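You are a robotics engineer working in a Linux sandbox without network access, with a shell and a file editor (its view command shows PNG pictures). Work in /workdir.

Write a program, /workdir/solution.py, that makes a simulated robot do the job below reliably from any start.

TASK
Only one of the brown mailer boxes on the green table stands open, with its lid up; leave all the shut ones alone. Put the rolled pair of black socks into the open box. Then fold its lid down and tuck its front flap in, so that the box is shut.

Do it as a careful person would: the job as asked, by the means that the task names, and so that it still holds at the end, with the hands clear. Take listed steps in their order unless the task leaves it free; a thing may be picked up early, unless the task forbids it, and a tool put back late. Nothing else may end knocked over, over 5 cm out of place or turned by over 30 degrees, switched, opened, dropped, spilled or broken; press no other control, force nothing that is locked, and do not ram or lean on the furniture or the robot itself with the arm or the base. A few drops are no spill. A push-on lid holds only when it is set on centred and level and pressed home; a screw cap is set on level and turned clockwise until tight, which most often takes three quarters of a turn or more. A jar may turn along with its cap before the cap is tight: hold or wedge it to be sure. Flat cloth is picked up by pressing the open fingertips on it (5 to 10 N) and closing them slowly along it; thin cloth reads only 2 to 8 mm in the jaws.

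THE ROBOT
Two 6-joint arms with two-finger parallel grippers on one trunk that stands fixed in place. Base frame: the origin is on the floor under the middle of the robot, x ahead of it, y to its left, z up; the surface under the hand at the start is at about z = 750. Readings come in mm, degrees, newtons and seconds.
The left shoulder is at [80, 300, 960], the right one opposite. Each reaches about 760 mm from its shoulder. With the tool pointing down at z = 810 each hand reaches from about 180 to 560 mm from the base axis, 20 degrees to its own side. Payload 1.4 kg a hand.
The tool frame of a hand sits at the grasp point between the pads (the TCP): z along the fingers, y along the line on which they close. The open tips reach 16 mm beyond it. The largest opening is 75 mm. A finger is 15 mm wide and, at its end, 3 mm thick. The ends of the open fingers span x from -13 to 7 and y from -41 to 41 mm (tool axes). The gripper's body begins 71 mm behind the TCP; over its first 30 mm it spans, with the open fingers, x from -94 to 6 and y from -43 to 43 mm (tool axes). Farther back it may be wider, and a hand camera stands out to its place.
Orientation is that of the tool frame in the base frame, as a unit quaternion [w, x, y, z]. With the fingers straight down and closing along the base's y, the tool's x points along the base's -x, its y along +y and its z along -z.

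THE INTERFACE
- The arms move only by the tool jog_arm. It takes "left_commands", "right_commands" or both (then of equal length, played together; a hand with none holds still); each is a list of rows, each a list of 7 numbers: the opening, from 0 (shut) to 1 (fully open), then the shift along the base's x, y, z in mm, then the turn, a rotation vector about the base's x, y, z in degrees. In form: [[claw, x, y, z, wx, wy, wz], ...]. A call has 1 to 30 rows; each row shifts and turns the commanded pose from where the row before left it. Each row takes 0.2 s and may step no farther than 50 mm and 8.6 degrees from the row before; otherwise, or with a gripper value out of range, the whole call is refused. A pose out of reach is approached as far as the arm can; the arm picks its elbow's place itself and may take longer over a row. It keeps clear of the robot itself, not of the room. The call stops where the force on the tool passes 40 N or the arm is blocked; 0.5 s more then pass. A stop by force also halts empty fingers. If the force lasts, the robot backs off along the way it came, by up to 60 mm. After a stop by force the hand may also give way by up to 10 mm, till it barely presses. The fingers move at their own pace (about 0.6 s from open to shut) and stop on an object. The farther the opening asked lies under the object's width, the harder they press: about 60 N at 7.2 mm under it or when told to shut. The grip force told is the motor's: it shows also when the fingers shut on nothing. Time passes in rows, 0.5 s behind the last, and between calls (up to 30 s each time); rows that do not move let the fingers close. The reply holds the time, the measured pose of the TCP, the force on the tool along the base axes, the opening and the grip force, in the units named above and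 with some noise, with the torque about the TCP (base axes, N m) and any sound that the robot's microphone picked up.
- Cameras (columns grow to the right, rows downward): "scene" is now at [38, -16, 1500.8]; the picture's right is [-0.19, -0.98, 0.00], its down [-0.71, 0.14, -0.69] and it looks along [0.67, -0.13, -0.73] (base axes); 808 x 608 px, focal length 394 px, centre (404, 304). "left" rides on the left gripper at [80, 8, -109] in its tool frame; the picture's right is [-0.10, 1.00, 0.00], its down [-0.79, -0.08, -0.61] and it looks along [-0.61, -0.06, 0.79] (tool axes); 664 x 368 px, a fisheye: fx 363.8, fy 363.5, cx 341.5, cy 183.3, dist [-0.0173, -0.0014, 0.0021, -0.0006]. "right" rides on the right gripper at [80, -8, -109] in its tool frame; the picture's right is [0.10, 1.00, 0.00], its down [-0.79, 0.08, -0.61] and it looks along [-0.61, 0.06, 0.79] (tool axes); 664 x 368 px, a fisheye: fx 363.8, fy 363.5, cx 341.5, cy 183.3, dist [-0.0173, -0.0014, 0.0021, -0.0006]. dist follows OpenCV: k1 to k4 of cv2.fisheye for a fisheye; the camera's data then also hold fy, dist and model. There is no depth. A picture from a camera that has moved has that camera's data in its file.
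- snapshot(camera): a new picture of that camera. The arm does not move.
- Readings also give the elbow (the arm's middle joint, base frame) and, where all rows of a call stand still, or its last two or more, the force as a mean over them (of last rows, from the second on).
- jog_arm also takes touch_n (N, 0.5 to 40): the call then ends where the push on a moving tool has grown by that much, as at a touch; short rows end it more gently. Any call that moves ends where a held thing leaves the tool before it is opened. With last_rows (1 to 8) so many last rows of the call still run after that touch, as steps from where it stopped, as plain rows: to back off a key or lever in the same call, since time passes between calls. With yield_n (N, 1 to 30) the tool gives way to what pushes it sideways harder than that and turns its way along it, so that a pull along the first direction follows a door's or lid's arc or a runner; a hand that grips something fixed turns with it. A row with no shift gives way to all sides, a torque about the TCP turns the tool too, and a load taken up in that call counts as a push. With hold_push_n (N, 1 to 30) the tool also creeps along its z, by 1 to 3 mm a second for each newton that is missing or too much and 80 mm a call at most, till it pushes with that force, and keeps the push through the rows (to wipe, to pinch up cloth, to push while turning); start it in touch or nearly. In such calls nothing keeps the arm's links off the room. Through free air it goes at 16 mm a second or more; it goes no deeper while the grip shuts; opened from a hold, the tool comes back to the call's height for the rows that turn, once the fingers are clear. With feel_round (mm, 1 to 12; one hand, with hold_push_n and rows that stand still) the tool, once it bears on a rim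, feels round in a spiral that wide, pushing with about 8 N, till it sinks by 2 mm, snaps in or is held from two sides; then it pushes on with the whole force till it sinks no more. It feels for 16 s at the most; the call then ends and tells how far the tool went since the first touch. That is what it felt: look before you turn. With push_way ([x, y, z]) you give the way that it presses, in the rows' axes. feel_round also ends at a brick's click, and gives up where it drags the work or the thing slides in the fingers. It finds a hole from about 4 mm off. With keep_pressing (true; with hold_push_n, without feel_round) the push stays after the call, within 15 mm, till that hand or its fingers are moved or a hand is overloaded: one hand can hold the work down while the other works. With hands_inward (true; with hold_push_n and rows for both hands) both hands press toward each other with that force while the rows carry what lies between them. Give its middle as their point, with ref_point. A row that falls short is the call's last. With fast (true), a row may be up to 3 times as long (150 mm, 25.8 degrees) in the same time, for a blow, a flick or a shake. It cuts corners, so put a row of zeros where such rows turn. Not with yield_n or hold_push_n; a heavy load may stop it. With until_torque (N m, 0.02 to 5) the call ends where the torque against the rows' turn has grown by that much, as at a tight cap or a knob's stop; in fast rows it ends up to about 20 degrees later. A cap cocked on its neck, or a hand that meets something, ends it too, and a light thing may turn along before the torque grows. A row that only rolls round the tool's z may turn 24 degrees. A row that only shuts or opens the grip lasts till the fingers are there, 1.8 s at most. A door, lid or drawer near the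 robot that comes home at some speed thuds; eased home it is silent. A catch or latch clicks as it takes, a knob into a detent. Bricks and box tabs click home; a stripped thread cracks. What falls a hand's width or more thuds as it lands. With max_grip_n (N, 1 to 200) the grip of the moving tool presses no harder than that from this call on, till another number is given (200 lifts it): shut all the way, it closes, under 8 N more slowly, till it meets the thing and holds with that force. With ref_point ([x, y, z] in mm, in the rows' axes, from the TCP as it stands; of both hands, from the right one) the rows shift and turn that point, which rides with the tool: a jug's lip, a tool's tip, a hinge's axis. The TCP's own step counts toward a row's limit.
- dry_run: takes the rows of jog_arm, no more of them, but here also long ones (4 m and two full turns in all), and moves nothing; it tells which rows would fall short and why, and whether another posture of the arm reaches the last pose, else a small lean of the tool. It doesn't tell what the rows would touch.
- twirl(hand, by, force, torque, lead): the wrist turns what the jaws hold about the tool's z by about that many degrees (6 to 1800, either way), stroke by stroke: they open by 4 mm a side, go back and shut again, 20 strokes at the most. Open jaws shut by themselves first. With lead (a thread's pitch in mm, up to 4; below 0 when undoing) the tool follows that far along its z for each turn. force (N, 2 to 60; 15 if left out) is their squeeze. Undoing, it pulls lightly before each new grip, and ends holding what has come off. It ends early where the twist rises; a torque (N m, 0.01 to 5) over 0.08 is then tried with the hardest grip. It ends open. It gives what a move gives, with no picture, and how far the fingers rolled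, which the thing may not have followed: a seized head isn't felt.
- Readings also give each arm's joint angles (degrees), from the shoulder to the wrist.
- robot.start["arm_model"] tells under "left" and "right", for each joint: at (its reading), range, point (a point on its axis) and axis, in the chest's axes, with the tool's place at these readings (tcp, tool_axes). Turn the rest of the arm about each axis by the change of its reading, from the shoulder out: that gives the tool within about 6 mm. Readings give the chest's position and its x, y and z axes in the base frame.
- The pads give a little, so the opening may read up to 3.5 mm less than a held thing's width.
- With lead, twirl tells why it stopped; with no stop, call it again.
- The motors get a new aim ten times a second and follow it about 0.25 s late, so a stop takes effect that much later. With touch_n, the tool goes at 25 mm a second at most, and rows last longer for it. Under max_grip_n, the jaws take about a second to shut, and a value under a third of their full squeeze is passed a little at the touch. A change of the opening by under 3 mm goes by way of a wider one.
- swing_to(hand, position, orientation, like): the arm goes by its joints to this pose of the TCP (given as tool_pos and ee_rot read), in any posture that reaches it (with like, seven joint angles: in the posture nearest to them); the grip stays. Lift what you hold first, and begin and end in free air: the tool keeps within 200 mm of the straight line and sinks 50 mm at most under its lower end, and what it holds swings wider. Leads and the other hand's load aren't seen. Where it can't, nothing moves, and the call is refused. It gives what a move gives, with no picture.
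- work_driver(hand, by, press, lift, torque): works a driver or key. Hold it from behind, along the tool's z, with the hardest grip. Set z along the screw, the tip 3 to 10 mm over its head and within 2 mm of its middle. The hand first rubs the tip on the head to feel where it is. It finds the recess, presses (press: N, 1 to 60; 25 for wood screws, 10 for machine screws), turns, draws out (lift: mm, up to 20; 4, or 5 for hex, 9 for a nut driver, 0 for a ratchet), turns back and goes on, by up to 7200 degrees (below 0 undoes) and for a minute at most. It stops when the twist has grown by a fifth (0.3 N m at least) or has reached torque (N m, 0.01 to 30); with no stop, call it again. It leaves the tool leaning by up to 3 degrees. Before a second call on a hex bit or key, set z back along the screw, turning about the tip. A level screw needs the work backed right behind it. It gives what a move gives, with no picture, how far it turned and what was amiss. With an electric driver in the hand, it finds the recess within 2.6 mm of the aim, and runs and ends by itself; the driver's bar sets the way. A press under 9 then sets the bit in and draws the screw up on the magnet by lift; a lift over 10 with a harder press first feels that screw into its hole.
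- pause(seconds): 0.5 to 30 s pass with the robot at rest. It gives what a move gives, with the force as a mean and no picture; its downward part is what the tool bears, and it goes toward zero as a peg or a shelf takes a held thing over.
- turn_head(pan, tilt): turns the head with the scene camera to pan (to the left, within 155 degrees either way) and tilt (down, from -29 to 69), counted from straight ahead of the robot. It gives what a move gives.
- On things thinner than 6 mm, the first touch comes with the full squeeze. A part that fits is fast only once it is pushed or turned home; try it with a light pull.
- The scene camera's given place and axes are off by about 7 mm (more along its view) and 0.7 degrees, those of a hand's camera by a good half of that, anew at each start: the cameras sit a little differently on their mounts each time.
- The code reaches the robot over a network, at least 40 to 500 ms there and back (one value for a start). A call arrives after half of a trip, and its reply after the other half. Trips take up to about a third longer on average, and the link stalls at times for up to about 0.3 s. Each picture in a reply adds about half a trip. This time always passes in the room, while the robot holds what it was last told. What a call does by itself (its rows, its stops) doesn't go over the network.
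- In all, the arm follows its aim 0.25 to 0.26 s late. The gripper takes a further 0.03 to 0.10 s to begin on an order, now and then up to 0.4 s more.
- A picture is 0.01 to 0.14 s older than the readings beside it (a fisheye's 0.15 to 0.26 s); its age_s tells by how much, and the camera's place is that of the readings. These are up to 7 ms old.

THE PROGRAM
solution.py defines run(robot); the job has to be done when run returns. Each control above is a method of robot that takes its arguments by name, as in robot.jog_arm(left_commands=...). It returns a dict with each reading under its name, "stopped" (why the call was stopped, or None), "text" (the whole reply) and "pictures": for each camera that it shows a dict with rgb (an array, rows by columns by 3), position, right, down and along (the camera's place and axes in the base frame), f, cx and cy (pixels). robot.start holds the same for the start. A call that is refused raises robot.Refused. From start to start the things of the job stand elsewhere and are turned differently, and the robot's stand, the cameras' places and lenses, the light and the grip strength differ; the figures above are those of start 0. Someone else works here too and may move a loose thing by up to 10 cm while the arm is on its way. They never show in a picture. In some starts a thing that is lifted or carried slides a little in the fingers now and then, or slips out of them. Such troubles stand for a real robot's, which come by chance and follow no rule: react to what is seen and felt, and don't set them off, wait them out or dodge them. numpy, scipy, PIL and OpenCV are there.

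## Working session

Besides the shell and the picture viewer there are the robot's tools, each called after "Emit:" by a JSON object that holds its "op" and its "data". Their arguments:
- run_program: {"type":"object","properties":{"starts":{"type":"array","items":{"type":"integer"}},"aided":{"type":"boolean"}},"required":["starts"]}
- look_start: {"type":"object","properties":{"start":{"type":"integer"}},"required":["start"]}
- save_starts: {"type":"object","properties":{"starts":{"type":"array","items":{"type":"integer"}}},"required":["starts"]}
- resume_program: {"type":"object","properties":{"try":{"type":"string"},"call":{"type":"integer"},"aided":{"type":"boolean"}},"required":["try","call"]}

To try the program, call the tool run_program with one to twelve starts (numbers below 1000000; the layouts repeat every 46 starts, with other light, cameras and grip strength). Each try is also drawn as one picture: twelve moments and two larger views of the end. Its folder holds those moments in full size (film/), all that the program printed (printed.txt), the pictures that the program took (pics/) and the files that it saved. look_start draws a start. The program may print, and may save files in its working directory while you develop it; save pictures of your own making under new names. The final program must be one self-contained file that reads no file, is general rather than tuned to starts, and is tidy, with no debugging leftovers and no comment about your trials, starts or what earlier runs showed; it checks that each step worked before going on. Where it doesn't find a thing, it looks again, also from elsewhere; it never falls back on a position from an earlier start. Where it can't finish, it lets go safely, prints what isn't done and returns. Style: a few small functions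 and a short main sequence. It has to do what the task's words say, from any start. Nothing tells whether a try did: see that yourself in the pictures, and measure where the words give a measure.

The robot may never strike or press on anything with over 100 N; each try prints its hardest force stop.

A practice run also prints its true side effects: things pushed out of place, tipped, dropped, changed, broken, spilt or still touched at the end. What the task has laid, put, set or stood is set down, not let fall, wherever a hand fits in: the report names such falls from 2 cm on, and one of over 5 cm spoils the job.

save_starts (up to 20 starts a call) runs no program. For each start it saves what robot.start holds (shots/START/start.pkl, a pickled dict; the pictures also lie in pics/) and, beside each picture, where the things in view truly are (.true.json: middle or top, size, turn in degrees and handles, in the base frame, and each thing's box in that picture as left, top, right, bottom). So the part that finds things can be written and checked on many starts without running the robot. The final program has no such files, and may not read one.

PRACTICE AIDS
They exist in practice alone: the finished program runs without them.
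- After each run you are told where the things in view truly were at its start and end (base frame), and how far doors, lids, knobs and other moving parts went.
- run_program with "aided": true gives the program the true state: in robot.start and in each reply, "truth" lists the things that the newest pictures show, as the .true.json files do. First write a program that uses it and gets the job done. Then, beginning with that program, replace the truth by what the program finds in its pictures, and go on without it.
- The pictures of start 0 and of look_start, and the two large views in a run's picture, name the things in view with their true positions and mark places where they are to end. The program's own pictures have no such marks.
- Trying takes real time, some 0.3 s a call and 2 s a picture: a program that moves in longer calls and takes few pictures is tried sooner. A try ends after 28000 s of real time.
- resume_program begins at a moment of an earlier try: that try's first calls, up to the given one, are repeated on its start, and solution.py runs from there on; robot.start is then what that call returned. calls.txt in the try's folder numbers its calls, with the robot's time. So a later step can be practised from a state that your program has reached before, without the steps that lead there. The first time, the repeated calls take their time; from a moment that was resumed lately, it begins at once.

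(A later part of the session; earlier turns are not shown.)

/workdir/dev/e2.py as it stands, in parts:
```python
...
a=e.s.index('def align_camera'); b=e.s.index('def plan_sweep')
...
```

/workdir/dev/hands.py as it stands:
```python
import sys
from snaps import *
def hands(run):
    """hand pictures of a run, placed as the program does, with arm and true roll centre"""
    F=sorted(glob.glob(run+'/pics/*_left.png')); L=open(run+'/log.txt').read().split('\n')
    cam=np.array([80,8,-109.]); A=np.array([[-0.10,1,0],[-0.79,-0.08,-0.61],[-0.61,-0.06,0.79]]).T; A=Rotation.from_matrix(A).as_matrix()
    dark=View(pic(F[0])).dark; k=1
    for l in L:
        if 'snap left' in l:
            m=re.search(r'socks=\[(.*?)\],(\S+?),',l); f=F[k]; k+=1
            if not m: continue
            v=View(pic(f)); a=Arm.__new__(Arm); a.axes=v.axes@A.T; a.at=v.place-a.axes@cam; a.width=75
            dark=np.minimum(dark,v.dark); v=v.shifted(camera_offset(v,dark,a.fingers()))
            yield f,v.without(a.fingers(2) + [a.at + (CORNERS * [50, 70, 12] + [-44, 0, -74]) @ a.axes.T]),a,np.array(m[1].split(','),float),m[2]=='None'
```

Emit:
{"op": "run_program", "data": {"starts": [2024,2026,2027,2028,2029,2031,2032,2033,2035,2036,2037,2038]}}

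```text
start 2024: the program ran to its end; ended at 188 s after 72 calls; force stops 0; side effects: none; picture: runs/031_start2024/film.png
truly, at the start (base frame, mm): rolled socks middle [680.0, 156.0, 780.0], turned 118.0 degrees; mailer box top [511.0, -82.0, 753.0], turned -130.0 degrees; mailer box lid middle [606.0, -162.0, 979.0], turned to 79.9 degrees (shut 0.0, open 112.0); front flap middle [578.0, -138.0, 1166.0], turned to 90.0 degrees (shut 0.0, open 90.0); dust flap middle [474.0, -269.0, 971.0], turned to 0.0 degrees (shut 0.0, open 60.0); bagged grey top middle [310.0, -509.0, 783.0], turned -136.0 degrees; bagged light blue top middle [288.0, -530.0, 798.0], turned -133.0 degrees; bagged black top middle [334.0, -524.0, 764.0], turned -137.0 degrees; bagged rainbow top middle [300.0, -599.0, 815.0], turned -138.0 degrees; mailer box middle [511.0, -83.0, 792.0], turned -130.0 degrees; dust flap middle [689.0, -13.0, 971.0], turned to 0.0 degrees (shut 0.0, open 60.0); bagged orange sweatshirt middle [499.0, -683.0, 775.0], turned -138.0 degrees
truly, at the end (base frame, mm): rolled socks middle [565.0, -118.0, 778.0]; mailer box lid middle [511.0, -82.0, 832.0], turned to -0.0 degrees (shut 0.0, open 112.0); front flap middle [398.0, 13.0, 793.0], turned to 0.3 degrees (shut 0.0, open 90.0); bagged light blue top middle [288.0, -530.0, 798.0], turned -133.0 degrees; bagged grey top middle [310.0, -509.0, 783.0], turned -136.0 degrees; bagged rainbow top middle [300.0, -599.0, 815.0], turned -138.0 degrees; bagged black top middle [334.0, -524.0, 764.0], turned -137.0 degrees; dust flap middle [405.0, -212.0, 798.0], turned to 1.0 degrees (shut 0.0, open 60.0); bagged yellow top middle [475.0, -724.0, 797.0], turned -147.0 degrees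; bagged orange sweatshirt middle [499.0, -683.0, 775.0], turned -138.0 degrees
truly, parts that move: mailer box lid turns from 0 (shut) to 112 (open) degrees: 79.9 at the start, -0 to 79.9 on the way, -0 at the end; front flap turns from 0 (shut) to 90 (open) degrees: 90 at the start, 0.3 to 90 on the way, 0.3 at the end; dust flap turns from 0 (shut) to 60 (open) degrees: 0 at the start, 0 to 0.3 on the way, 0.3 at the end; dust flap turns from 0 (shut) to 60 (open) degrees: 0 at the start, 0 to 0.2 on the way, 0.2 at the end; dust flap turns from 0 (shut) to 60 (open) degrees: 0 at the start, 0 to 1 on the way, 1 at the end; front flap turns from 0 (shut) to 90 (open) degrees: 90 at the start, 90 to 90 on the way, 90 at the end; front flap turns from 0 (shut) to 90 (open) degrees: 0 at the start, 0 to 0 on the way, 0 at the end; front flap turns from 0 (shut) to 90 (open) degrees: 90 at the start, 89.9 to 90 on the way, 89.9 at the end
The socks are in the box and the box is shut.

start 2026: the program ran to its end; ended at 151 s after 70 calls; force stops 0; side effects: none; picture: runs/031_start2026/film.png
truly, at the start (base frame, mm): rolled socks middle [363.0, 153.0, 780.0], turned 136.0 degrees; mailer box top [544.0, -8.0, 753.0], turned -45.0 degrees; mailer box lid middle [632.0, 81.0, 979.0], turned to 79.9 degrees (shut 0.0, open 112.0); front flap middle [606.0, 54.0, 1166.0], turned to 90.0 degrees (shut 0.0, open 90.0); dust flap middle [491.0, 176.0, 971.0], turned to 0.0 degrees (shut 0.0, open 60.0); bagged navy top middle [418.0, 455.0, 782.0], turned -43.0 degrees; bagged checked shirt middle [446.0, 504.0, 763.0], turned -44.0 degrees; mailer box middle [544.0, -7.0, 792.0], turned -45.0 degrees; front flap middle [592.0, 649.0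, 877.0], turned to 0.0 degrees (shut 0.0, open 90.0); front flap middle [590.0, 643.0, 961.0], turned to 0.0 degrees (shut 0.0, open 90.0); front flap middle [594.0, 647.0, 793.0], turned to 0.0 degrees (shut 0.0, open 90.0); dust flap middle [727.0, -61.0, 971.0], turned to 0.0 degrees (shut 0.0, open 60.0); front flap middle [591.0, 638.0, 1045.0], turned to 0.0 degrees (shut 0.0, open 90.0)
truly, at the end (base frame, mm): rolled socks middle [516.0, -52.0, 777.0]; mailer box lid middle [555.0, -6.0, 832.0], turned to -0.0 degrees (shut 0.0, open 112.0); front flap middle [449.0, -110.0, 793.0], turned to 0.1 degrees (shut 0.0, open 90.0); bagged navy top middle [418.0, 455.0, 782.0], turned -43.0 degrees; bagged checked shirt middle [446.0, 504.0, 763.0], turned -44.0 degrees; dust flap middle [439.0, 116.0, 798.0], turned to 1.0 degrees (shut 0.0, open 60.0); front flap middle [590.0, 643.0, 961.0], turned to 0.0 degrees (shut 0.0, open 90.0); front flap middle [591.0, 638.0, 1045.0], turned to 0.0 degrees (shut 0.0, open 90.0); front flap middle [592.0, 649.0, 877.0], turned to 0.0 degrees (shut 0.0, open 90.0); front flap middle [602.0, 635.0, 1129.0], turned to 0.0 degrees (shut 0.0, open 90.0)
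truly, parts that move: mailer box lid turns from 0 (shut) to 112 (open) degrees: 79.9 at the start, -0 to 79.9 on the way, -0 at the end; front flap turns from 0 (shut) to 90 (open) degrees: 90 at the start, 90 to 90 on the way, 90 at the end; dust flap turns from 0 (shut) to 60 (open) degrees: 0 at the start, 0 to 0.3 on the way, 0.3 at the end; front flap turns from 0 (shut) to 90 (open) degrees: 0 at the start, 0 to 0 on the way, 0 at the end; front flap turns from 0 (shut) to 90 (open) degrees: 0 at the start, 0 to 0 on the way, 0 at the end; front flap turns from 0 (shut) to 90 (open) degrees: 0 at the start, 0 to 0 on the way, 0 at the end; dust flap turns from 0 (shut) to 60 (open) degrees: 0 at the start, 0 to 0.3 on the way, 0.3 at the end; front flap turns from 0 (shut) to 90 (open) degrees: 0 at the start, 0 to 0 on the way, 0 at the end
The socks are in the box and the box is shut.

start 2027: the program ran to its end; ended at 271 s after 109 calls; force stops 0; side effects: none; picture: runs/031_start2027/film.png
truly, at the start (base frame, mm): rolled socks middle [692.0, 245.0, 780.0], turned -22.0 degrees; mailer box top [542.0, -33.0, 753.0], turned -142.0 degrees; mailer box lid middle [620.0, -131.0, 979.0], turned to 79.9 degrees (shut 0.0, open 112.0); front flap middle [596.0, -102.0, 1166.0], turned to 90.0 degrees (shut 0.0, open 90.0); bagged grey top middle [345.0, -473.0, 783.0], turned -136.0 degrees; dust flap middle [468.0, -209.0, 971.0], turned to 0.0 degrees (shut 0.0, open 60.0); bagged light blue top middle [323.0, -495.0, 798.0], turned -133.0 degrees; bagged black top middle [370.0, -488.0, 764.0], turned -137.0 degrees; bagged rainbow top middle [335.0, -563.0, 815.0], turned -138.0 degrees; mailer box middle [543.0,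 -34.0, 792.0], turned -142.0 degrees; bagged orange sweatshirt middle [534.0, -647.0, 775.0], turned -138.0 degrees; bagged yellow top middle [510.0, -688.0, 797.0], turned -147.0 degrees
truly, at the end (base frame, mm): rolled socks middle [595.0, -66.0, 778.0]; mailer box lid middle [543.0, -34.0, 832.0], turned to -0.0 degrees (shut 0.0, open 112.0); front flap middle [451.0, 83.0, 793.0], turned to 0.5 degrees (shut 0.0, open 90.0); bagged light blue top middle [323.0, -495.0, 798.0], turned -133.0 degrees; bagged grey top middle [345.0, -473.0, 783.0], turned -136.0 degrees; bagged rainbow top middle [335.0, -563.0, 815.0], turned -138.0 degrees; bagged black top middle [370.0, -488.0, 764.0], turned -137.0 degrees; dust flap middle [413.0, -139.0, 798.0], turned to 1.0 degrees (shut 0.0, open 60.0); bagged yellow top middle [510.0, -688.0, 797.0], turned -147.0 degrees; bagged orange sweatshirt middle [534.0, -647.0, 775.0], turned -138.0 degrees
truly, parts that move: mailer box lid turns from 0 (shut) to 112 (open) degrees: 79.9 at the start, -0 to 79.9 on the way, -0 at the end; front flap turns from 0 (shut) to 90 (open) degrees: 90 at the start, 0.4 to 90 on the way, 0.5 at the end; dust flap turns from 0 (shut) to 60 (open) degrees: 0 at the start, 0 to 1 on the way, 1 at the end; dust flap turns from 0 (shut) to 60 (open) degrees: 0 at the start, 0 to 0 on the way, 0 at the end; dust flap turns from 0 (shut) to 60 (open) degrees: 0 at the start, 0 to 0.1 on the way, 0.1 at the end; front flap turns from 0 (shut) to 90 (open) degrees: 90 at the start, 90 to 90 on the way, 90 at the end; front flap turns from 0 (shut) to 90 (open) degrees: 0 at the start, 0 to 0 on the way, 0 at the end; dust flap turns from 0 (shut) to 60 (open) degrees: 0 at the start,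 0 to 0.1 on the way, 0.1 at the end
stow_socks: the socks do not show under the hand
The socks are in the box and the box is shut.

start 2028: the program ran to its end; ended at 180 s after 69 calls; force stops 0; side effects: none; picture: runs/031_start2028/film.png
truly, at the start (base frame, mm): rolled socks middle [291.0, 183.0, 780.0], turned 138.0 degrees; mailer box top [537.0, -30.0, 753.0], turned -46.0 degrees; mailer box lid middle [627.0, 57.0, 979.0], turned to 79.9 degrees (shut 0.0, open 112.0); front flap middle [600.0, 31.0, 1166.0], turned to 90.0 degrees (shut 0.0, open 90.0); bagged navy top middle [418.0, 455.0, 782.0], turned -43.0 degrees; dust flap middle [488.0, 155.0, 971.0], turned to 0.0 degrees (shut 0.0, open 60.0); bagged checked shirt middle [446.0, 504.0, 763.0], turned -44.0 degrees; mailer box middle [538.0, -29.0, 792.0], turned -46.0 degrees; dust flap middle [720.0, -86.0, 971.0], turned to 0.0 degrees (shut 0.0, open 60.0); front flap middle [592.0, 649.0, 877.0], turned to 0.0 degrees (shut 0.0, open 90.0); front flap middle [590.0, 643.0, 961.0], turned to 0.0 degrees (shut 0.0, open 90.0); front flap middle [594.0, 647.0, 793.0], turned to 0.0 degrees (shut 0.0, open 90.0); front flap middle [591.0, 638.0, 1045.0], turned to 0.0 degrees (shut 0.0, open 90.0)
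truly, at the end (base frame, mm): rolled socks middle [505.0, -22.0, 778.0]; mailer box lid middle [554.0, -26.0, 832.0], turned to -0.0 degrees (shut 0.0, open 112.0); front flap middle [447.0, -130.0, 793.0], turned to 0.1 degrees (shut 0.0, open 90.0); bagged navy top middle [418.0, 455.0, 782.0], turned -43.0 degrees; bagged checked shirt middle [446.0, 504.0, 763.0], turned -44.0 degrees; front flap middle [590.0, 643.0, 961.0], turned to 0.0 degrees (shut 0.0, open 90.0); front flap middle [591.0, 638.0, 1045.0], turned to 0.0 degrees (shut 0.0, open 90.0); dust flap middle [438.0, 95.0, 798.0], turned to 0.9 degrees (shut 0.0, open 60.0); front flap middle [592.0, 649.0, 877.0], turned to 0.0 degrees (shut 0.0, open 90.0); front flap middle [602.0, 635.0, 1129.0], turned to 0.0 degrees (shut 0.0, open 90.0)
truly, parts that move: mailer box lid turns from 0 (shut) to 112 (open) degrees: 79.9 at the start, -0 to 79.9 on the way, -0 at the end; front flap turns from 0 (shut) to 90 (open) degrees: 90 at the start, 90 to 90 on the way, 90 at the end; dust flap turns from 0 (shut) to 60 (open) degrees: 0 at the start, 0 to 0.1 on the way, 0.1 at the end; dust flap turns from 0 (shut) to 60 (open) degrees: 0 at the start, 0 to 0.1 on the way, 0.1 at the end; front flap turns from 0 (shut) to 90 (open) degrees: 0 at the start, 0 to 0 on the way, 0 at the end; front flap turns from 0 (shut) to 90 (open) degrees: 0 at the start, 0 to 0 on the way, 0 at the end; front flap turns from 0 (shut) to 90 (open) degrees: 0 at the start, 0 to 0 on the way, 0 at the end; front flap turns from 0 (shut) to 90 (open) degrees: 0 at the start, 0 to 0 on the way, 0 at the end
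The socks are in the box and the box is shut.

start 2029: the program ran to its end; ended at 203 s after 74 calls; force stops 0; side effects: none; picture: runs/031_start2029/film.png
truly, at the start (base frame, mm): rolled socks middle [619.0, 257.0, 780.0], turned 30.0 degrees; mailer box top [519.0, -75.0, 753.0], turned -136.0 degrees; mailer box lid middle [607.0, -164.0, 979.0], turned to 79.9 degrees (shut 0.0, open 112.0); front flap middle [580.0, -137.0, 1166.0], turned to 90.0 degrees (shut 0.0, open 90.0); dust flap middle [464.0, -258.0, 971.0], turned to 0.0 degrees (shut 0.0, open 60.0); bagged grey top middle [310.0, -509.0, 783.0], turned -136.0 degrees; bagged light blue top middle [288.0, -530.0, 798.0], turned -133.0 degrees; bagged black top middle [334.0, -524.0, 764.0], turned -137.0 degrees; bagged rainbow top middle [300.0, -599.0, 815.0], turned -138.0 degrees; mailer box middle [520.0, -76.0, 792.0], turned -136.0 degrees; bagged orange sweatshirt middle [499.0, -683.0, 775.0], turned -138.0 degrees
truly, at the end (base frame, mm): rolled socks middle [465.0, -49.0, 777.0]; mailer box lid middle [521.0, -75.0, 832.0], turned to -0.0 degrees (shut 0.0, open 112.0); front flap middle [417.0, 31.0, 793.0], turned to 0.1 degrees (shut 0.0, open 90.0); bagged light blue top middle [288.0, -530.0, 798.0], turned -133.0 degrees; bagged grey top middle [310.0, -509.0, 783.0], turned -136.0 degrees; bagged rainbow top middle [300.0, -599.0, 815.0], turned -138.0 degrees; bagged black top middle [334.0, -524.0, 764.0], turned -137.0 degrees; dust flap middle [403.0, -194.0, 798.0], turned to 0.9 degrees (shut 0.0, open 60.0); bagged yellow top middle [475.0, -724.0, 797.0], turned -147.0 degrees; bagged orange sweatshirt middle [499.0, -683.0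, 775.0], turned -138.0 degrees
truly, parts that move: mailer box lid turns from 0 (shut) to 112 (open) degrees: 79.9 at the start, -0 to 79.9 on the way, -0 at the end; front flap turns from 0 (shut) to 90 (open) degrees: 90 at the start, -0 to 90 on the way, 0.1 at the end; dust flap turns from 0 (shut) to 60 (open) degrees: 0 at the start, 0 to 0.9 on the way, 0.9 at the end; dust flap turns from 0 (shut) to 60 (open) degrees: 0 at the start, 0 to 0.1 on the way, 0.1 at the end; dust flap turns from 0 (shut) to 60 (open) degrees: 0 at the start, 0 to 0.2 on the way, 0.2 at the end; dust flap turns from 0 (shut) to 60 (open) degrees: 0.2 at the start, 0.2 to 0.2 on the way, 0.2 at the end; dust flap turns from 0 (shut) to 60 (open) degrees: 0.3 at the start, 0.3 to 0.4 on the way, 0.4 at the end; dust flap turns from 0 (shut) to 60 (open) degrees: 0.3 at the start, 0.3 to 0.9 on the way, 0.9 at the end
The socks are in the box and the box is shut.

start 2031: the program ran to its end; ended at 160 s after 73 calls; force stops 0; side effects: none; picture: runs/031_start2031/film.png
truly, at the start (base frame, mm): rolled socks middle [755.0, 205.0, 780.0], turned -48.0 degrees; mailer box top [548.0, -180.0, 753.0], turned -135.0 degrees; mailer box lid middle [636.0, -269.0, 979.0], turned to 79.9 degrees (shut 0.0, open 112.0); front flap middle [610.0, -242.0, 1166.0], turned to 90.0 degrees (shut 0.0, open 90.0); dust flap middle [495.0, -364.0, 971.0], turned to 0.0 degrees (shut 0.0, open 60.0); bagged grey top middle [274.0, -544.0, 783.0], turned -136.0 degrees; bagged light blue top middle [252.0, -566.0, 798.0], turned -133.0 degrees; bagged black top middle [299.0, -559.0, 764.0], turned -137.0 degrees; mailer box middle [549.0, -181.0, 792.0],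 turned -135.0 degrees; bagged rainbow top middle [264.0, -634.0, 815.0], turned -138.0 degrees
truly, at the end (base frame, mm): rolled socks middle [556.0, -133.0, 779.0]; mailer box lid middle [552.0, -182.0, 832.0], turned to -0.0 degrees (shut 0.0, open 112.0); front flap middle [447.0, -77.0, 793.0], turned to 0.1 degrees (shut 0.0, open 90.0); bagged light blue top middle [252.0, -566.0, 798.0], turned -133.0 degrees; bagged grey top middle [274.0, -544.0, 783.0], turned -136.0 degrees; bagged rainbow top middle [264.0, -634.0, 815.0], turned -138.0 degrees; bagged black top middle [299.0, -559.0, 764.0], turned -137.0 degrees; dust flap middle [435.0, -302.0, 798.0], turned to 0.8 degrees (shut 0.0, open 60.0); bagged orange sweatshirt middle [464.0, -718.0, 775.0], turned -138.0 degrees; bagged yellow top middle [440.0, -759.0, 797.0], turned -147.0 degrees
truly, parts that move: mailer box lid turns from 0 (shut) to 112 (open) degrees: 79.9 at the start, -0 to 79.9 on the way, -0 at the end; front flap turns from 0 (shut) to 90 (open) degrees: 90 at the start, 0.1 to 90 on the way, 0.1 at the end; dust flap turns from 0 (shut) to 60 (open) degrees: 0 at the start, 0 to 0.8 on the way, 0.8 at the end; dust flap turns from 0 (shut) to 60 (open) degrees: 0 at the start, 0 to 0 on the way, 0 at the end; dust flap turns from 0 (shut) to 60 (open) degrees: 0 at the start, 0 to 0.3 on the way, 0.3 at the end; front flap turns from 0 (shut) to 90 (open) degrees: 90 at the start, 90 to 90 on the way, 90 at the end; front flap turns from 0 (shut) to 90 (open) degrees: 0 at the start, 0 to 0 on the way, 0 at the end; dust flap turns from 0 (shut) to 60 (open) degrees: 0.1 at the start, 0.1 to 0.3 on the way, 0.3 at the end
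The socks are in the box and the box is shut.

start 2032: the program ran to its end; ended at 149 s after 68 calls; force stops 0; side effects: none; picture: runs/031_start2032/film.png
truly, at the start (base frame, mm): rolled socks middle [752.0, 204.0, 780.0], turned -132.0 degrees; mailer box top [602.0, -228.0, 753.0], turned -139.0 degrees; mailer box lid middle [684.0, -322.0, 979.0], turned to 79.9 degrees (shut 0.0, open 112.0); front flap middle [660.0, -294.0, 1166.0], turned to 90.0 degrees (shut 0.0, open 90.0); dust flap middle [537.0, -407.0, 971.0], turned to 0.0 degrees (shut 0.0, open 60.0); mailer box middle [603.0, -228.0, 792.0], turned -139.0 degrees; bagged grey top middle [239.0, -509.0, 783.0], turned -136.0 degrees; bagged black top middle [264.0, -524.0, 764.0], turned -137.0 degrees; bagged light blue top middle [217.0, -530.0, 798.0], turned -133.0 degrees; bagged rainbow top middle [229.0, -599.0, 815.0], turned -138.0 degrees; bagged orange sweatshirt middle [428.0, -683.0, 775.0], turned -138.0 degrees; dust flap middle [789.0, -188.0, 971.0], turned to 0.0 degrees (shut 0.0, open 60.0); front flap middle [805.0, -358.0, 793.0], turned to 0.0 degrees (shut 0.0, open 90.0); bagged yellow top middle [404.0, -724.0, 797.0], turned -147.0 degrees; ribbon middle [697.0, -591.0, 751.0], its own corners [[764.0, -617.0, 751.0], [726.0, -652.0, 751.0], [711.0, -661.0, 751.0], [753.0, -631.0, 751.0]], 100% lying open
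truly, at the end (base frame, mm): rolled socks middle [585.0, -171.0, 780.0]; mailer box lid middle [603.0, -229.0, 832.0], turned to -0.0 degrees (shut 0.0, open 112.0); front flap middle [506.0, -116.0, 793.0], turned to 0.1 degrees (shut 0.0, open 90.0); bagged light blue top middle [217.0, -530.0, 798.0], turned -133.0 degrees; bagged grey top middle [239.0, -509.0, 783.0], turned -136.0 degrees; bagged black top middle [264.0, -524.0, 764.0], turned -137.0 degrees; bagged rainbow top middle [229.0, -599.0, 815.0], turned -138.0 degrees; dust flap middle [478.0, -340.0, 798.0], turned to 0.9 degrees (shut 0.0, open 60.0); bagged orange sweatshirt middle [428.0, -683.0, 775.0], turned -138.0 degrees; bagged yellow top middle [404.0, -724.0, 797.0], turned -147.0 degrees
truly, parts that move: mailer box lid turns from 0 (shut) to 112 (open) degrees: 79.9 at the start, -0 to 79.9 on the way, -0 at the end; front flap turns from 0 (shut) to 90 (open) degrees: 90 at the start, 90 to 90 on the way, 90 at the end; dust flap turns from 0 (shut) to 60 (open) degrees: 0 at the start, 0 to 0.2 on the way, 0.2 at the end; dust flap turns from 0 (shut) to 60 (open) degrees: 0 at the start, 0 to 0.2 on the way, 0.2 at the end; front flap turns from 0 (shut) to 90 (open) degrees: 0 at the start, 0 to 0 on the way, 0 at the end; front flap turns from 0 (shut) to 90 (open) degrees: 90 at the start, 0.1 to 90 on the way, 0.1 at the end; dust flap turns from 0 (shut) to 60 (open) degrees: 0 at the start, 0 to 0.9 on the way, 0.9 at the end; front flap turns from 0 (shut) to 90 (open) degrees: 0 at the start, 0 to 0 on the way, 0 at the end
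The socks are in the box and the box is shut.

start 2033: the program ran to its end; ended at 140 s after 69 calls; force stops 0; side effects: none; picture: runs/031_start2033/film.png
truly, at the start (base frame, mm): rolled socks middle [694.0, 100.0, 780.0], turned 128.0 degrees; mailer box top [532.0, -94.0, 753.0], turned -135.0 degrees; mailer box lid middle [621.0, -182.0, 979.0], turned to 79.9 degrees (shut 0.0, open 112.0); front flap middle [594.0, -156.0, 1166.0], turned to 90.0 degrees (shut 0.0, open 90.0); dust flap middle [479.0, -278.0, 971.0], turned to 0.0 degrees (shut 0.0, open 60.0); bagged grey top middle [380.0, -580.0, 783.0], turned -136.0 degrees; bagged light blue top middle [359.0, -601.0, 798.0], turned -133.0 degrees; mailer box middle [533.0, -95.0, 792.0], turned -135.0 degrees; bagged black top middle [405.0, -594.0, 764.0], turned -137.0 degrees; bagged rainbow top middle [370.0, -669.0, 815.0], turned -138.0 degrees
truly, at the end (base frame, mm): rolled socks middle [565.0, -106.0, 780.0]; mailer box lid middle [533.0, -95.0, 832.0], turned to -0.0 degrees (shut 0.0, open 112.0); front flap middle [428.0, 10.0, 793.0], turned to 0.1 degrees (shut 0.0, open 90.0); bagged light blue top middle [359.0, -601.0, 798.0], turned -133.0 degrees; bagged grey top middle [380.0, -580.0, 783.0], turned -136.0 degrees; bagged rainbow top middle [370.0, -669.0, 815.0], turned -138.0 degrees; dust flap middle [417.0, -216.0, 798.0], turned to 0.9 degrees (shut 0.0, open 60.0); bagged black top middle [405.0, -594.0, 764.0], turned -137.0 degrees
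truly, parts that move: mailer box lid turns from 0 (shut) to 112 (open) degrees: 79.9 at the start, -0 to 79.9 on the way, -0 at the end; front flap turns from 0 (shut) to 90 (open) degrees: 90 at the start, -0 to 90 on the way, 0.1 at the end; dust flap turns from 0 (shut) to 60 (open) degrees: 0 at the start, 0 to 0.9 on the way, 0.9 at the end; dust flap turns from 0 (shut) to 60 (open) degrees: 0 at the start, 0 to 0 on the way, 0 at the end; dust flap turns from 0 (shut) to 60 (open) degrees: 0 at the start, 0 to 0.1 on the way, 0.1 at the end; dust flap turns from 0 (shut) to 60 (open) degrees: 0 at the start, 0 to 0.1 on the way, 0.1 at the end; dust flap turns from 0 (shut) to 60 (open) degrees: 0.3 at the start, 0.3 to 0.4 on the way, 0.4 at the end; dust flap turns from 0 (shut) to 60 (open) degrees: 0.3 at the start, 0.3 to 0.4 on the way, 0.4 at the end
The socks are in the box and the box is shut.

start 2035: the program ran to its end; ended at 135 s after 66 calls; force stops 0; side effects: none; picture: runs/031_start2035/film.png
truly, at the start (base frame, mm): rolled socks middle [666.0, 127.0, 780.0], turned 172.0 degrees; mailer box top [569.0, -147.0, 753.0], turned -130.0 degrees; mailer box lid middle [665.0, -227.0, 979.0], turned to 79.9 degrees (shut 0.0, open 112.0); front flap middle [636.0, -203.0, 1166.0], turned to 90.0 degrees (shut 0.0, open 90.0); bagged grey top middle [310.0, -509.0, 783.0], turned -136.0 degrees; dust flap middle [533.0, -335.0, 971.0], turned to 0.0 degrees (shut 0.0, open 60.0); bagged light blue top middle [288.0, -530.0, 798.0], turned -133.0 degrees; bagged black top middle [334.0, -524.0, 764.0], turned -137.0 degrees; bagged rainbow top middle [300.0, -599.0, 815.0], turned -138.0 degrees; mailer box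 middle [569.0, -148.0, 792.0], turned -130.0 degrees; bagged orange sweatshirt middle [499.0, -683.0, 775.0], turned -138.0 degrees
truly, at the end (base frame, mm): rolled socks middle [516.0, -144.0, 778.0]; mailer box lid middle [569.0, -147.0, 832.0], turned to -0.0 degrees (shut 0.0, open 112.0); front flap middle [455.0, -51.0, 793.0], turned to 0.1 degrees (shut 0.0, open 90.0); bagged light blue top middle [288.0, -530.0, 798.0], turned -133.0 degrees; bagged grey top middle [310.0, -509.0, 783.0], turned -136.0 degrees; bagged rainbow top middle [300.0, -599.0, 815.0], turned -138.0 degrees; bagged black top middle [334.0, -524.0, 764.0], turned -137.0 degrees; dust flap middle [463.0, -277.0, 798.0], turned to 0.8 degrees (shut 0.0, open 60.0); bagged yellow top middle [475.0, -724.0, 797.0], turned -147.0 degrees; bagged orange sweatshirt middle [499.0, -683.0, 775.0], turned -138.0 degrees
truly, parts that move: mailer box lid turns from 0 (shut) to 112 (open) degrees: 79.9 at the start, -0 to 79.9 on the way, -0 at the end; front flap turns from 0 (shut) to 90 (open) degrees: 90 at the start, 0.1 to 90 on the way, 0.1 at the end; dust flap turns from 0 (shut) to 60 (open) degrees: 0 at the start, 0 to 0.8 on the way, 0.8 at the end; dust flap turns from 0 (shut) to 60 (open) degrees: 0 at the start, 0 to 0.1 on the way, 0.1 at the end; dust flap turns from 0 (shut) to 60 (open) degrees: 0 at the start, 0 to 0.2 on the way, 0.2 at the end; front flap turns from 0 (shut) to 90 (open) degrees: 90 at the start, 90 to 90 on the way, 90 at the end; front flap turns from 0 (shut) to 90 (open) degrees: 0 at the start, 0 to 0 on the way, 0 at the end; dust flap turns from 0 (shut) to 60 (open) degrees: 0.2 at the start, 0.2 to 0.2 on the way, 0.2 at the end
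The socks are in the box and the box is shut.

start 2036: the program ran to its end; ended at 271 s after 97 calls; force stops 0; side effects: none; picture: runs/031_start2036/film.png
truly, at the start (base frame, mm): rolled socks middle [266.0, 616.0, 780.0], turned 162.0 degrees; mailer box top [383.0, 260.0, 753.0], turned -90.0 degrees; mailer box lid middle [508.0, 260.0, 979.0], turned to 79.9 degrees (shut 0.0, open 112.0); front flap middle [471.0, 260.0, 1166.0], turned to 90.0 degrees (shut 0.0, open 90.0); bagged light blue top middle [579.0, -222.0, 798.0], turned -88.0 degrees; bagged grey top middle [579.0, -191.0, 783.0], turned -91.0 degrees; bagged rainbow top middle [635.0, -262.0, 815.0], turned -93.0 degrees; bagged black top middle [607.0, -184.0, 764.0], turned -92.0 degrees; dust flap middle [475.0, 427.0, 971.0], turned to 0.0 degrees (shut 0.0, open 60.0); dust flap middle [475.0, 93.0, 971.0], turned to 0.0 degrees (shut 0.0, open 60.0); mailer box middle [384.0, 260.0, 792.0], turned -90.0 degrees; bagged navy top middle [617.0, 677.0, 782.0], turned -88.0 degrees; dress on a hanger middle [466.0, -728.0, 803.0], turned 89.0 degrees
truly, at the end (base frame, mm): rolled socks middle [348.0, 269.0, 780.0]; mailer box lid middle [409.0, 260.0, 832.0], turned to -0.0 degrees (shut 0.0, open 112.0); front flap middle [261.0, 262.0, 793.0], turned to 0.1 degrees (shut 0.0, open 90.0); dust flap middle [413.0, 428.0, 798.0], turned to 1.0 degrees (shut 0.0, open 60.0); mailer box middle [409.0, 260.0, 792.0], turned -91.0 degrees; dust flap middle [410.0, 92.0, 798.0], turned to 1.0 degrees (shut 0.0, open 60.0); dress on a hanger middle [466.0, -728.0, 803.0], turned 89.0 degrees; bagged light blue top middle [579.0, -222.0, 798.0], turned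 -88.0 degrees
truly, parts that move: mailer box lid turns from 0 (shut) to 112 (open) degrees: 79.9 at the start, -0 to 79.9 on the way, -0 at the end; front flap turns from 0 (shut) to 90 (open) degrees: 90 at the start, -0 to 90 on the way, 0.1 at the end; dust flap turns from 0 (shut) to 60 (open) degrees: 0 at the start, 0 to 0.1 on the way, 0.1 at the end; dust flap turns from 0 (shut) to 60 (open) degrees: 0 at the start, 0 to 0.1 on the way, 0.1 at the end; dust flap turns from 0 (shut) to 60 (open) degrees: 0 at the start, 0 to 0.4 on the way, 0.4 at the end; dust flap turns from 0 (shut) to 60 (open) degrees: 0.2 at the start, 0.2 to 0.2 on the way, 0.2 at the end; dust flap turns from 0 (shut) to 60 (open) degrees: 0.2 at the start, 0.2 to 0.2 on the way, 0.2 at the end; dust flap turns from 0 (shut) to 60 (open) degrees: 0.3 at the start, 0.3 to 0.3 on the way, 0.3 at the end
The socks are in the box and the box is shut.

start 2037: the program ran to its end; ended at 159 s after 66 calls; force stops 0; side effects: none; picture: runs/031_start2037/film.png
truly, at the start (base frame, mm): rolled socks middle [315.0, 214.0, 780.0], turned -71.0 degrees; mailer box top [607.0, -16.0, 753.0], turned -45.0 degrees; mailer box lid middle [695.0, 73.0, 979.0], turned to 79.9 degrees (shut 0.0, open 112.0); front flap middle [669.0, 46.0, 1166.0], turned to 90.0 degrees (shut 0.0, open 90.0); bagged navy top middle [488.0, 455.0, 782.0], turned -43.0 degrees; dust flap middle [554.0, 168.0, 971.0], turned to 0.0 degrees (shut 0.0, open 60.0); bagged checked shirt middle [517.0, 504.0, 763.0], turned -44.0 degrees; mailer box middle [607.0, -15.0, 792.0], turned -45.0 degrees; front flap middle [663.0, 649.0, 877.0], turned to 0.0 degrees (shut 0.0, open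 90.0); front flap middle [661.0, 643.0, 961.0], turned to 0.0 degrees (shut 0.0, open 90.0); front flap middle [664.0, 647.0, 793.0], turned to 0.0 degrees (shut 0.0, open 90.0)
truly, at the end (base frame, mm): rolled socks middle [579.0, -54.0, 780.0]; mailer box top [611.0, -15.0, 753.0], turned -45.0 degrees; mailer box lid middle [612.0, -14.0, 832.0], turned to -0.0 degrees (shut 0.0, open 112.0); front flap middle [508.0, -119.0, 793.0], turned to 0.1 degrees (shut 0.0, open 90.0); bagged navy top middle [488.0, 455.0, 782.0], turned -43.0 degrees; bagged checked shirt middle [517.0, 504.0, 763.0], turned -44.0 degrees; dust flap middle [495.0, 106.0, 798.0], turned to 0.9 degrees (shut 0.0, open 60.0)
truly, parts that move: mailer box lid turns from 0 (shut) to 112 (open) degrees: 79.9 at the start, -0 to 79.9 on the way, -0 at the end; front flap turns from 0 (shut) to 90 (open) degrees: 90 at the start, 90 to 90 on the way, 90 at the end; dust flap turns from 0 (shut) to 60 (open) degrees: 0 at the start, 0 to 0.9 on the way, 0.9 at the end; front flap turns from 0 (shut) to 90 (open) degrees: 0 at the start, 0 to 0 on the way, 0 at the end; front flap turns from 0 (shut) to 90 (open) degrees: 0 at the start, 0 to 0 on the way, 0 at the end; front flap turns from 0 (shut) to 90 (open) degrees: 0 at the start, 0 to 0 on the way, 0 at the end; front flap turns from 0 (shut) to 90 (open) degrees: 0 at the start, 0 to 0 on the way, 0 at the end; front flap turns from 0 (shut) to 90 (open) degrees: 90 at the start, -0 to 90 on the way, 0.1 at the end
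The socks are in the box and the box is shut.

start 2038: the program ran to its end; ended at 193 s after 77 calls; force stops 0; side effects: none; picture: runs/031_start2038/film.png
truly, at the start (base frame, mm): rolled socks middle [650.0, 206.0, 780.0], turned 24.0 degrees; mailer box top [483.0, -28.0, 753.0], turned -132.0 degrees; mailer box lid middle [575.0, -111.0, 979.0], turned to 80.0 degrees (shut 0.0, open 112.0); front flap middle [548.0, -86.0, 1166.0], turned to 90.0 degrees (shut 0.0, open 90.0); dust flap middle [439.0, -213.0, 971.0], turned to 0.0 degrees (shut 0.0, open 60.0); bagged grey top middle [310.0, -509.0, 783.0], turned -136.0 degrees; bagged light blue top middle [288.0, -530.0, 798.0], turned -133.0 degrees; bagged black top middle [334.0, -524.0, 764.0], turned -137.0 degrees; bagged rainbow top middle [300.0, -599.0, 815.0], turned -138.0 degrees; mailer box middle [484.0, -28.0, 792.0], turned -132.0 degrees; dust flap middle [664.0, 34.0, 971.0], turned to 0.0 degrees (shut 0.0, open 60.0); bagged orange sweatshirt middle [499.0, -683.0, 775.0], turned -138.0 degrees
truly, at the end (base frame, mm): rolled socks middle [443.0, -8.0, 777.0]; mailer box lid middle [484.0, -28.0, 832.0], turned to -0.0 degrees (shut 0.0, open 112.0); front flap middle [374.0, 72.0, 793.0], turned to 0.1 degrees (shut 0.0, open 90.0); bagged light blue top middle [288.0, -530.0, 798.0], turned -133.0 degrees; bagged grey top middle [310.0, -509.0, 783.0], turned -136.0 degrees; bagged rainbow top middle [300.0, -599.0, 815.0], turned -138.0 degrees; bagged black top middle [334.0, -524.0, 764.0], turned -137.0 degrees; dust flap middle [373.0, -154.0, 798.0], turned to 1.0 degrees (shut 0.0, open 60.0); bagged yellow top middle [475.0, -724.0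, 797.0], turned -147.0 degrees; bagged orange sweatshirt middle [499.0, -683.0, 775.0], turned -138.0 degrees
truly, parts that move: mailer box lid turns from 0 (shut) to 112 (open) degrees: 80 at the start, -0 to 80 on the way, -0 at the end; front flap turns from 0 (shut) to 90 (open) degrees: 90 at the start, -0 to 90 on the way, 0.1 at the end; dust flap turns from 0 (shut) to 60 (open) degrees: 0 at the start, 0 to 0.1 on the way, 0.1 at the end; dust flap turns from 0 (shut) to 60 (open) degrees: 0 at the start, 0 to 0.3 on the way, 0.3 at the end; dust flap turns from 0 (shut) to 60 (open) degrees: 0 at the start, 0 to 1 on the way, 1 at the end; dust flap turns from 0 (shut) to 60 (open) degrees: 0.2 at the start, 0.2 to 0.3 on the way, 0.3 at the end; dust flap turns from 0 (shut) to 60 (open) degrees: 0.3 at the start, 0.3 to 0.3 on the way, 0.3 at the end; dust flap turns from 0 (shut) to 60 (open) degrees: 0.4 at the start, 0.4 to 1 on the way, 1 at the end
The socks are in the box and the box is shut.
```

```bash
cd /workdir/runs/031_start2027; ls pics | grep png | tr '\n' ' '; echo; cut -c1-110 calls.txt | head -70; cat /workdir/dev/t30.py
```

```text
000_left.png 000_right.png 000_scene.png 002_scene.png 011_scene.png 013_scene.png 018_left.png 023_scene.png 028_left.png 033_scene.png 038_left.png 044_scene.png 049_left.png 054_scene.png 057_scene.png 059_scene.png 064_left.png 069_scene.png 074_left.png 078_left.png 083_left.png 091_scene.png 105_scene.png 107_scene.png 110_scene.png 114_scene.png 118_scene.png 129_scene.png 
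1 1.2 s pause
2 1.3 s snapshot
3 4.5 s jog_arm
4 6.5 s jog_arm
5 7.7 s jog_arm
6 9.5 s jog_arm
7 10.8 s turn_head
8 11.9 s pause
9 12.0 s snapshot
10 14.3 s pause
11 14.4 s snapshot
12 24.9 s jog_arm
13 26.9 s jog_arm
14 28.0 s pause
15 28.1 s snapshot
16 30.4 s jog_arm
17 33.8 s jog_arm
18 34.9 s pause
19 35.0 s snapshot
20 45.8 s jog_arm
21 47.8 s jog_arm
22 48.9 s pause
23 49.0 s snapshot
24 51.5 s jog_arm
25 54.5 s jog_arm
26 55.6 s pause
27 55.7 s snapshot
28 67.3 s jog_arm
29 69.3 s jog_arm
30 70.3 s pause
31 70.4 s snapshot
32 72.8 s jog_arm
33 77.4 s jog_arm
34 78.5 s pause
35 78.6 s snapshot
36 88.7 s jog_arm
37 90.7 s jog_arm
38 91.7 s pause
39 91.8 s snapshot
40 94.7 s jog_arm
41 97.9 s jog_arm
42 99.0 s pause
43 99.1 s snapshot
44 108.8 s pause
45 108.9 s snapshot
46 112.0 s pause
47 112.1 s snapshot
48 126.1 s jog_arm
49 128.1 s jog_arm
50 129.2 s pause
51 129.3 s snapshot
52 131.9 s jog_arm
53 135.1 s jog_arm
54 136.2 s pause
55 136.2 s snapshot
56 151.3 s jog_arm
57 153.5 s jog_arm
58 154.6 s pause
59 154.7 s snapshot
60 157.2 s jog_arm
61 158.2 s jog_arm
62 159.2 s pause
63 159.3 s snapshot
64 162.0 s jog_arm
65 163.0 s jog_arm
66 164.1 s pause
67 164.2 s snapshot
68 166.0 s jog_arm
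69 170.2 s jog_arm
70 171.6 s jog_arm
from hands import *
run='../runs/'+sys.argv[1]; want=list(map(int,sys.argv[2:]))
ims=[]
for k,(f,v,a,t,aw) in enumerate(hands(run)):
    if k>max(want): break
    if k not in want: continue
    g=Roll(*t,np.arctan2(-a.axes[0,1],a.axes[1,1]))
    m,r,b=max(((*fit_roll(v,b,g,3),b) for b in v.blacks),key=lambda f:f[0]); print(k,f[-12:-9],t,r.centre-t,np.degrees(r.yaw)%180,m,100*np.array(v.shares(r.solids(),b,14)),'cam',v.place)
    for im in v.picture['rgb'][:,:,::-1].copy(),np.dstack([(b*v.seen+1)*127]*3).astype(np.uint8):
        cs,_=cv2.findContours(v.draw(r.solids()),cv2.RETR_LIST,cv2.CHAIN_APPROX_NONE); cv2.drawContours(im,cs,-1,(0,0,255),1)
        cv2.putText(im,str(k),(175,20),0,0.7,(255,255,0),2); cv2.circle(im,tuple(v.pixels(t).astype(int)),3,(0,255,0),-1)
        ims.append(im[:280,170:510])
while len(ims)%4: ims.append(ims[0]*0)
cv2.imwrite('/workdir/pics/a.png',np.vstack([np.hstack(ims[i:i+4]) for i in range(0,len(ims),4)]))
```

```bash
cd /workdir/runs/031_start2027/pics; python -c "
import cv2,numpy as np
fs=['018_left','028_left','038_left','049_left','064_left','074_left','078_left','083_left']
ims=[cv2.resize(cv2.imread(f+'.png'),(498,276)) for f in fs]
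sc=[cv2.resize(cv2.imread(f+'_scene.png')[150:426,150:648],(498,276)) for f in ['013','023','033','069']]
for im,f in zip(ims+sc,fs+['013','023','033','069']): cv2.putText(im,f,(5,20),0,0.7,(255,255,0),2)
ims+=sc
cv2.imwrite('/workdir/pics/a.png',np.vstack([np.hstack(ims[i:i+3]) for i in range(0,12,3)]))
"; cat /workdir/dev/hands.py
```

```text
import sys
from snaps import *
def hands(run):
    """hand pictures of a run, placed as the program does, with arm and true roll centre"""
    F=sorted(glob.glob(run+'/pics/*_left.png')); L=open(run+'/log.txt').read().split('\n')
    cam=np.array([80,8,-109.]); A=np.array([[-0.10,1,0],[-0.79,-0.08,-0.61],[-0.61,-0.06,0.79]]).T; A=Rotation.from_matrix(A).as_matrix()
    dark=View(pic(F[0])).dark; k=1
    for l in L:
        if 'snap left' in l:
            m=re.search(r'socks=\[(.*?)\],(\S+?),',l); f=F[k]; k+=1
            if not m: continue
            v=View(pic(f)); a=Arm.__new__(Arm); a.axes=v.axes@A.T; a.at=v.place-a.axes@cam; a.width=75
            dark=np.minimum(dark,v.dark); v=v.shifted(camera_offset(v,dark,a.fingers()))
            yield f,v.without(a.fingers(2) + [a.at + (CORNERS * [50, 70, 12] + [-44, 0, -74]) @ a.axes.T]),a,np.array(m[1].split(','),float),m[2]=='None'
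```

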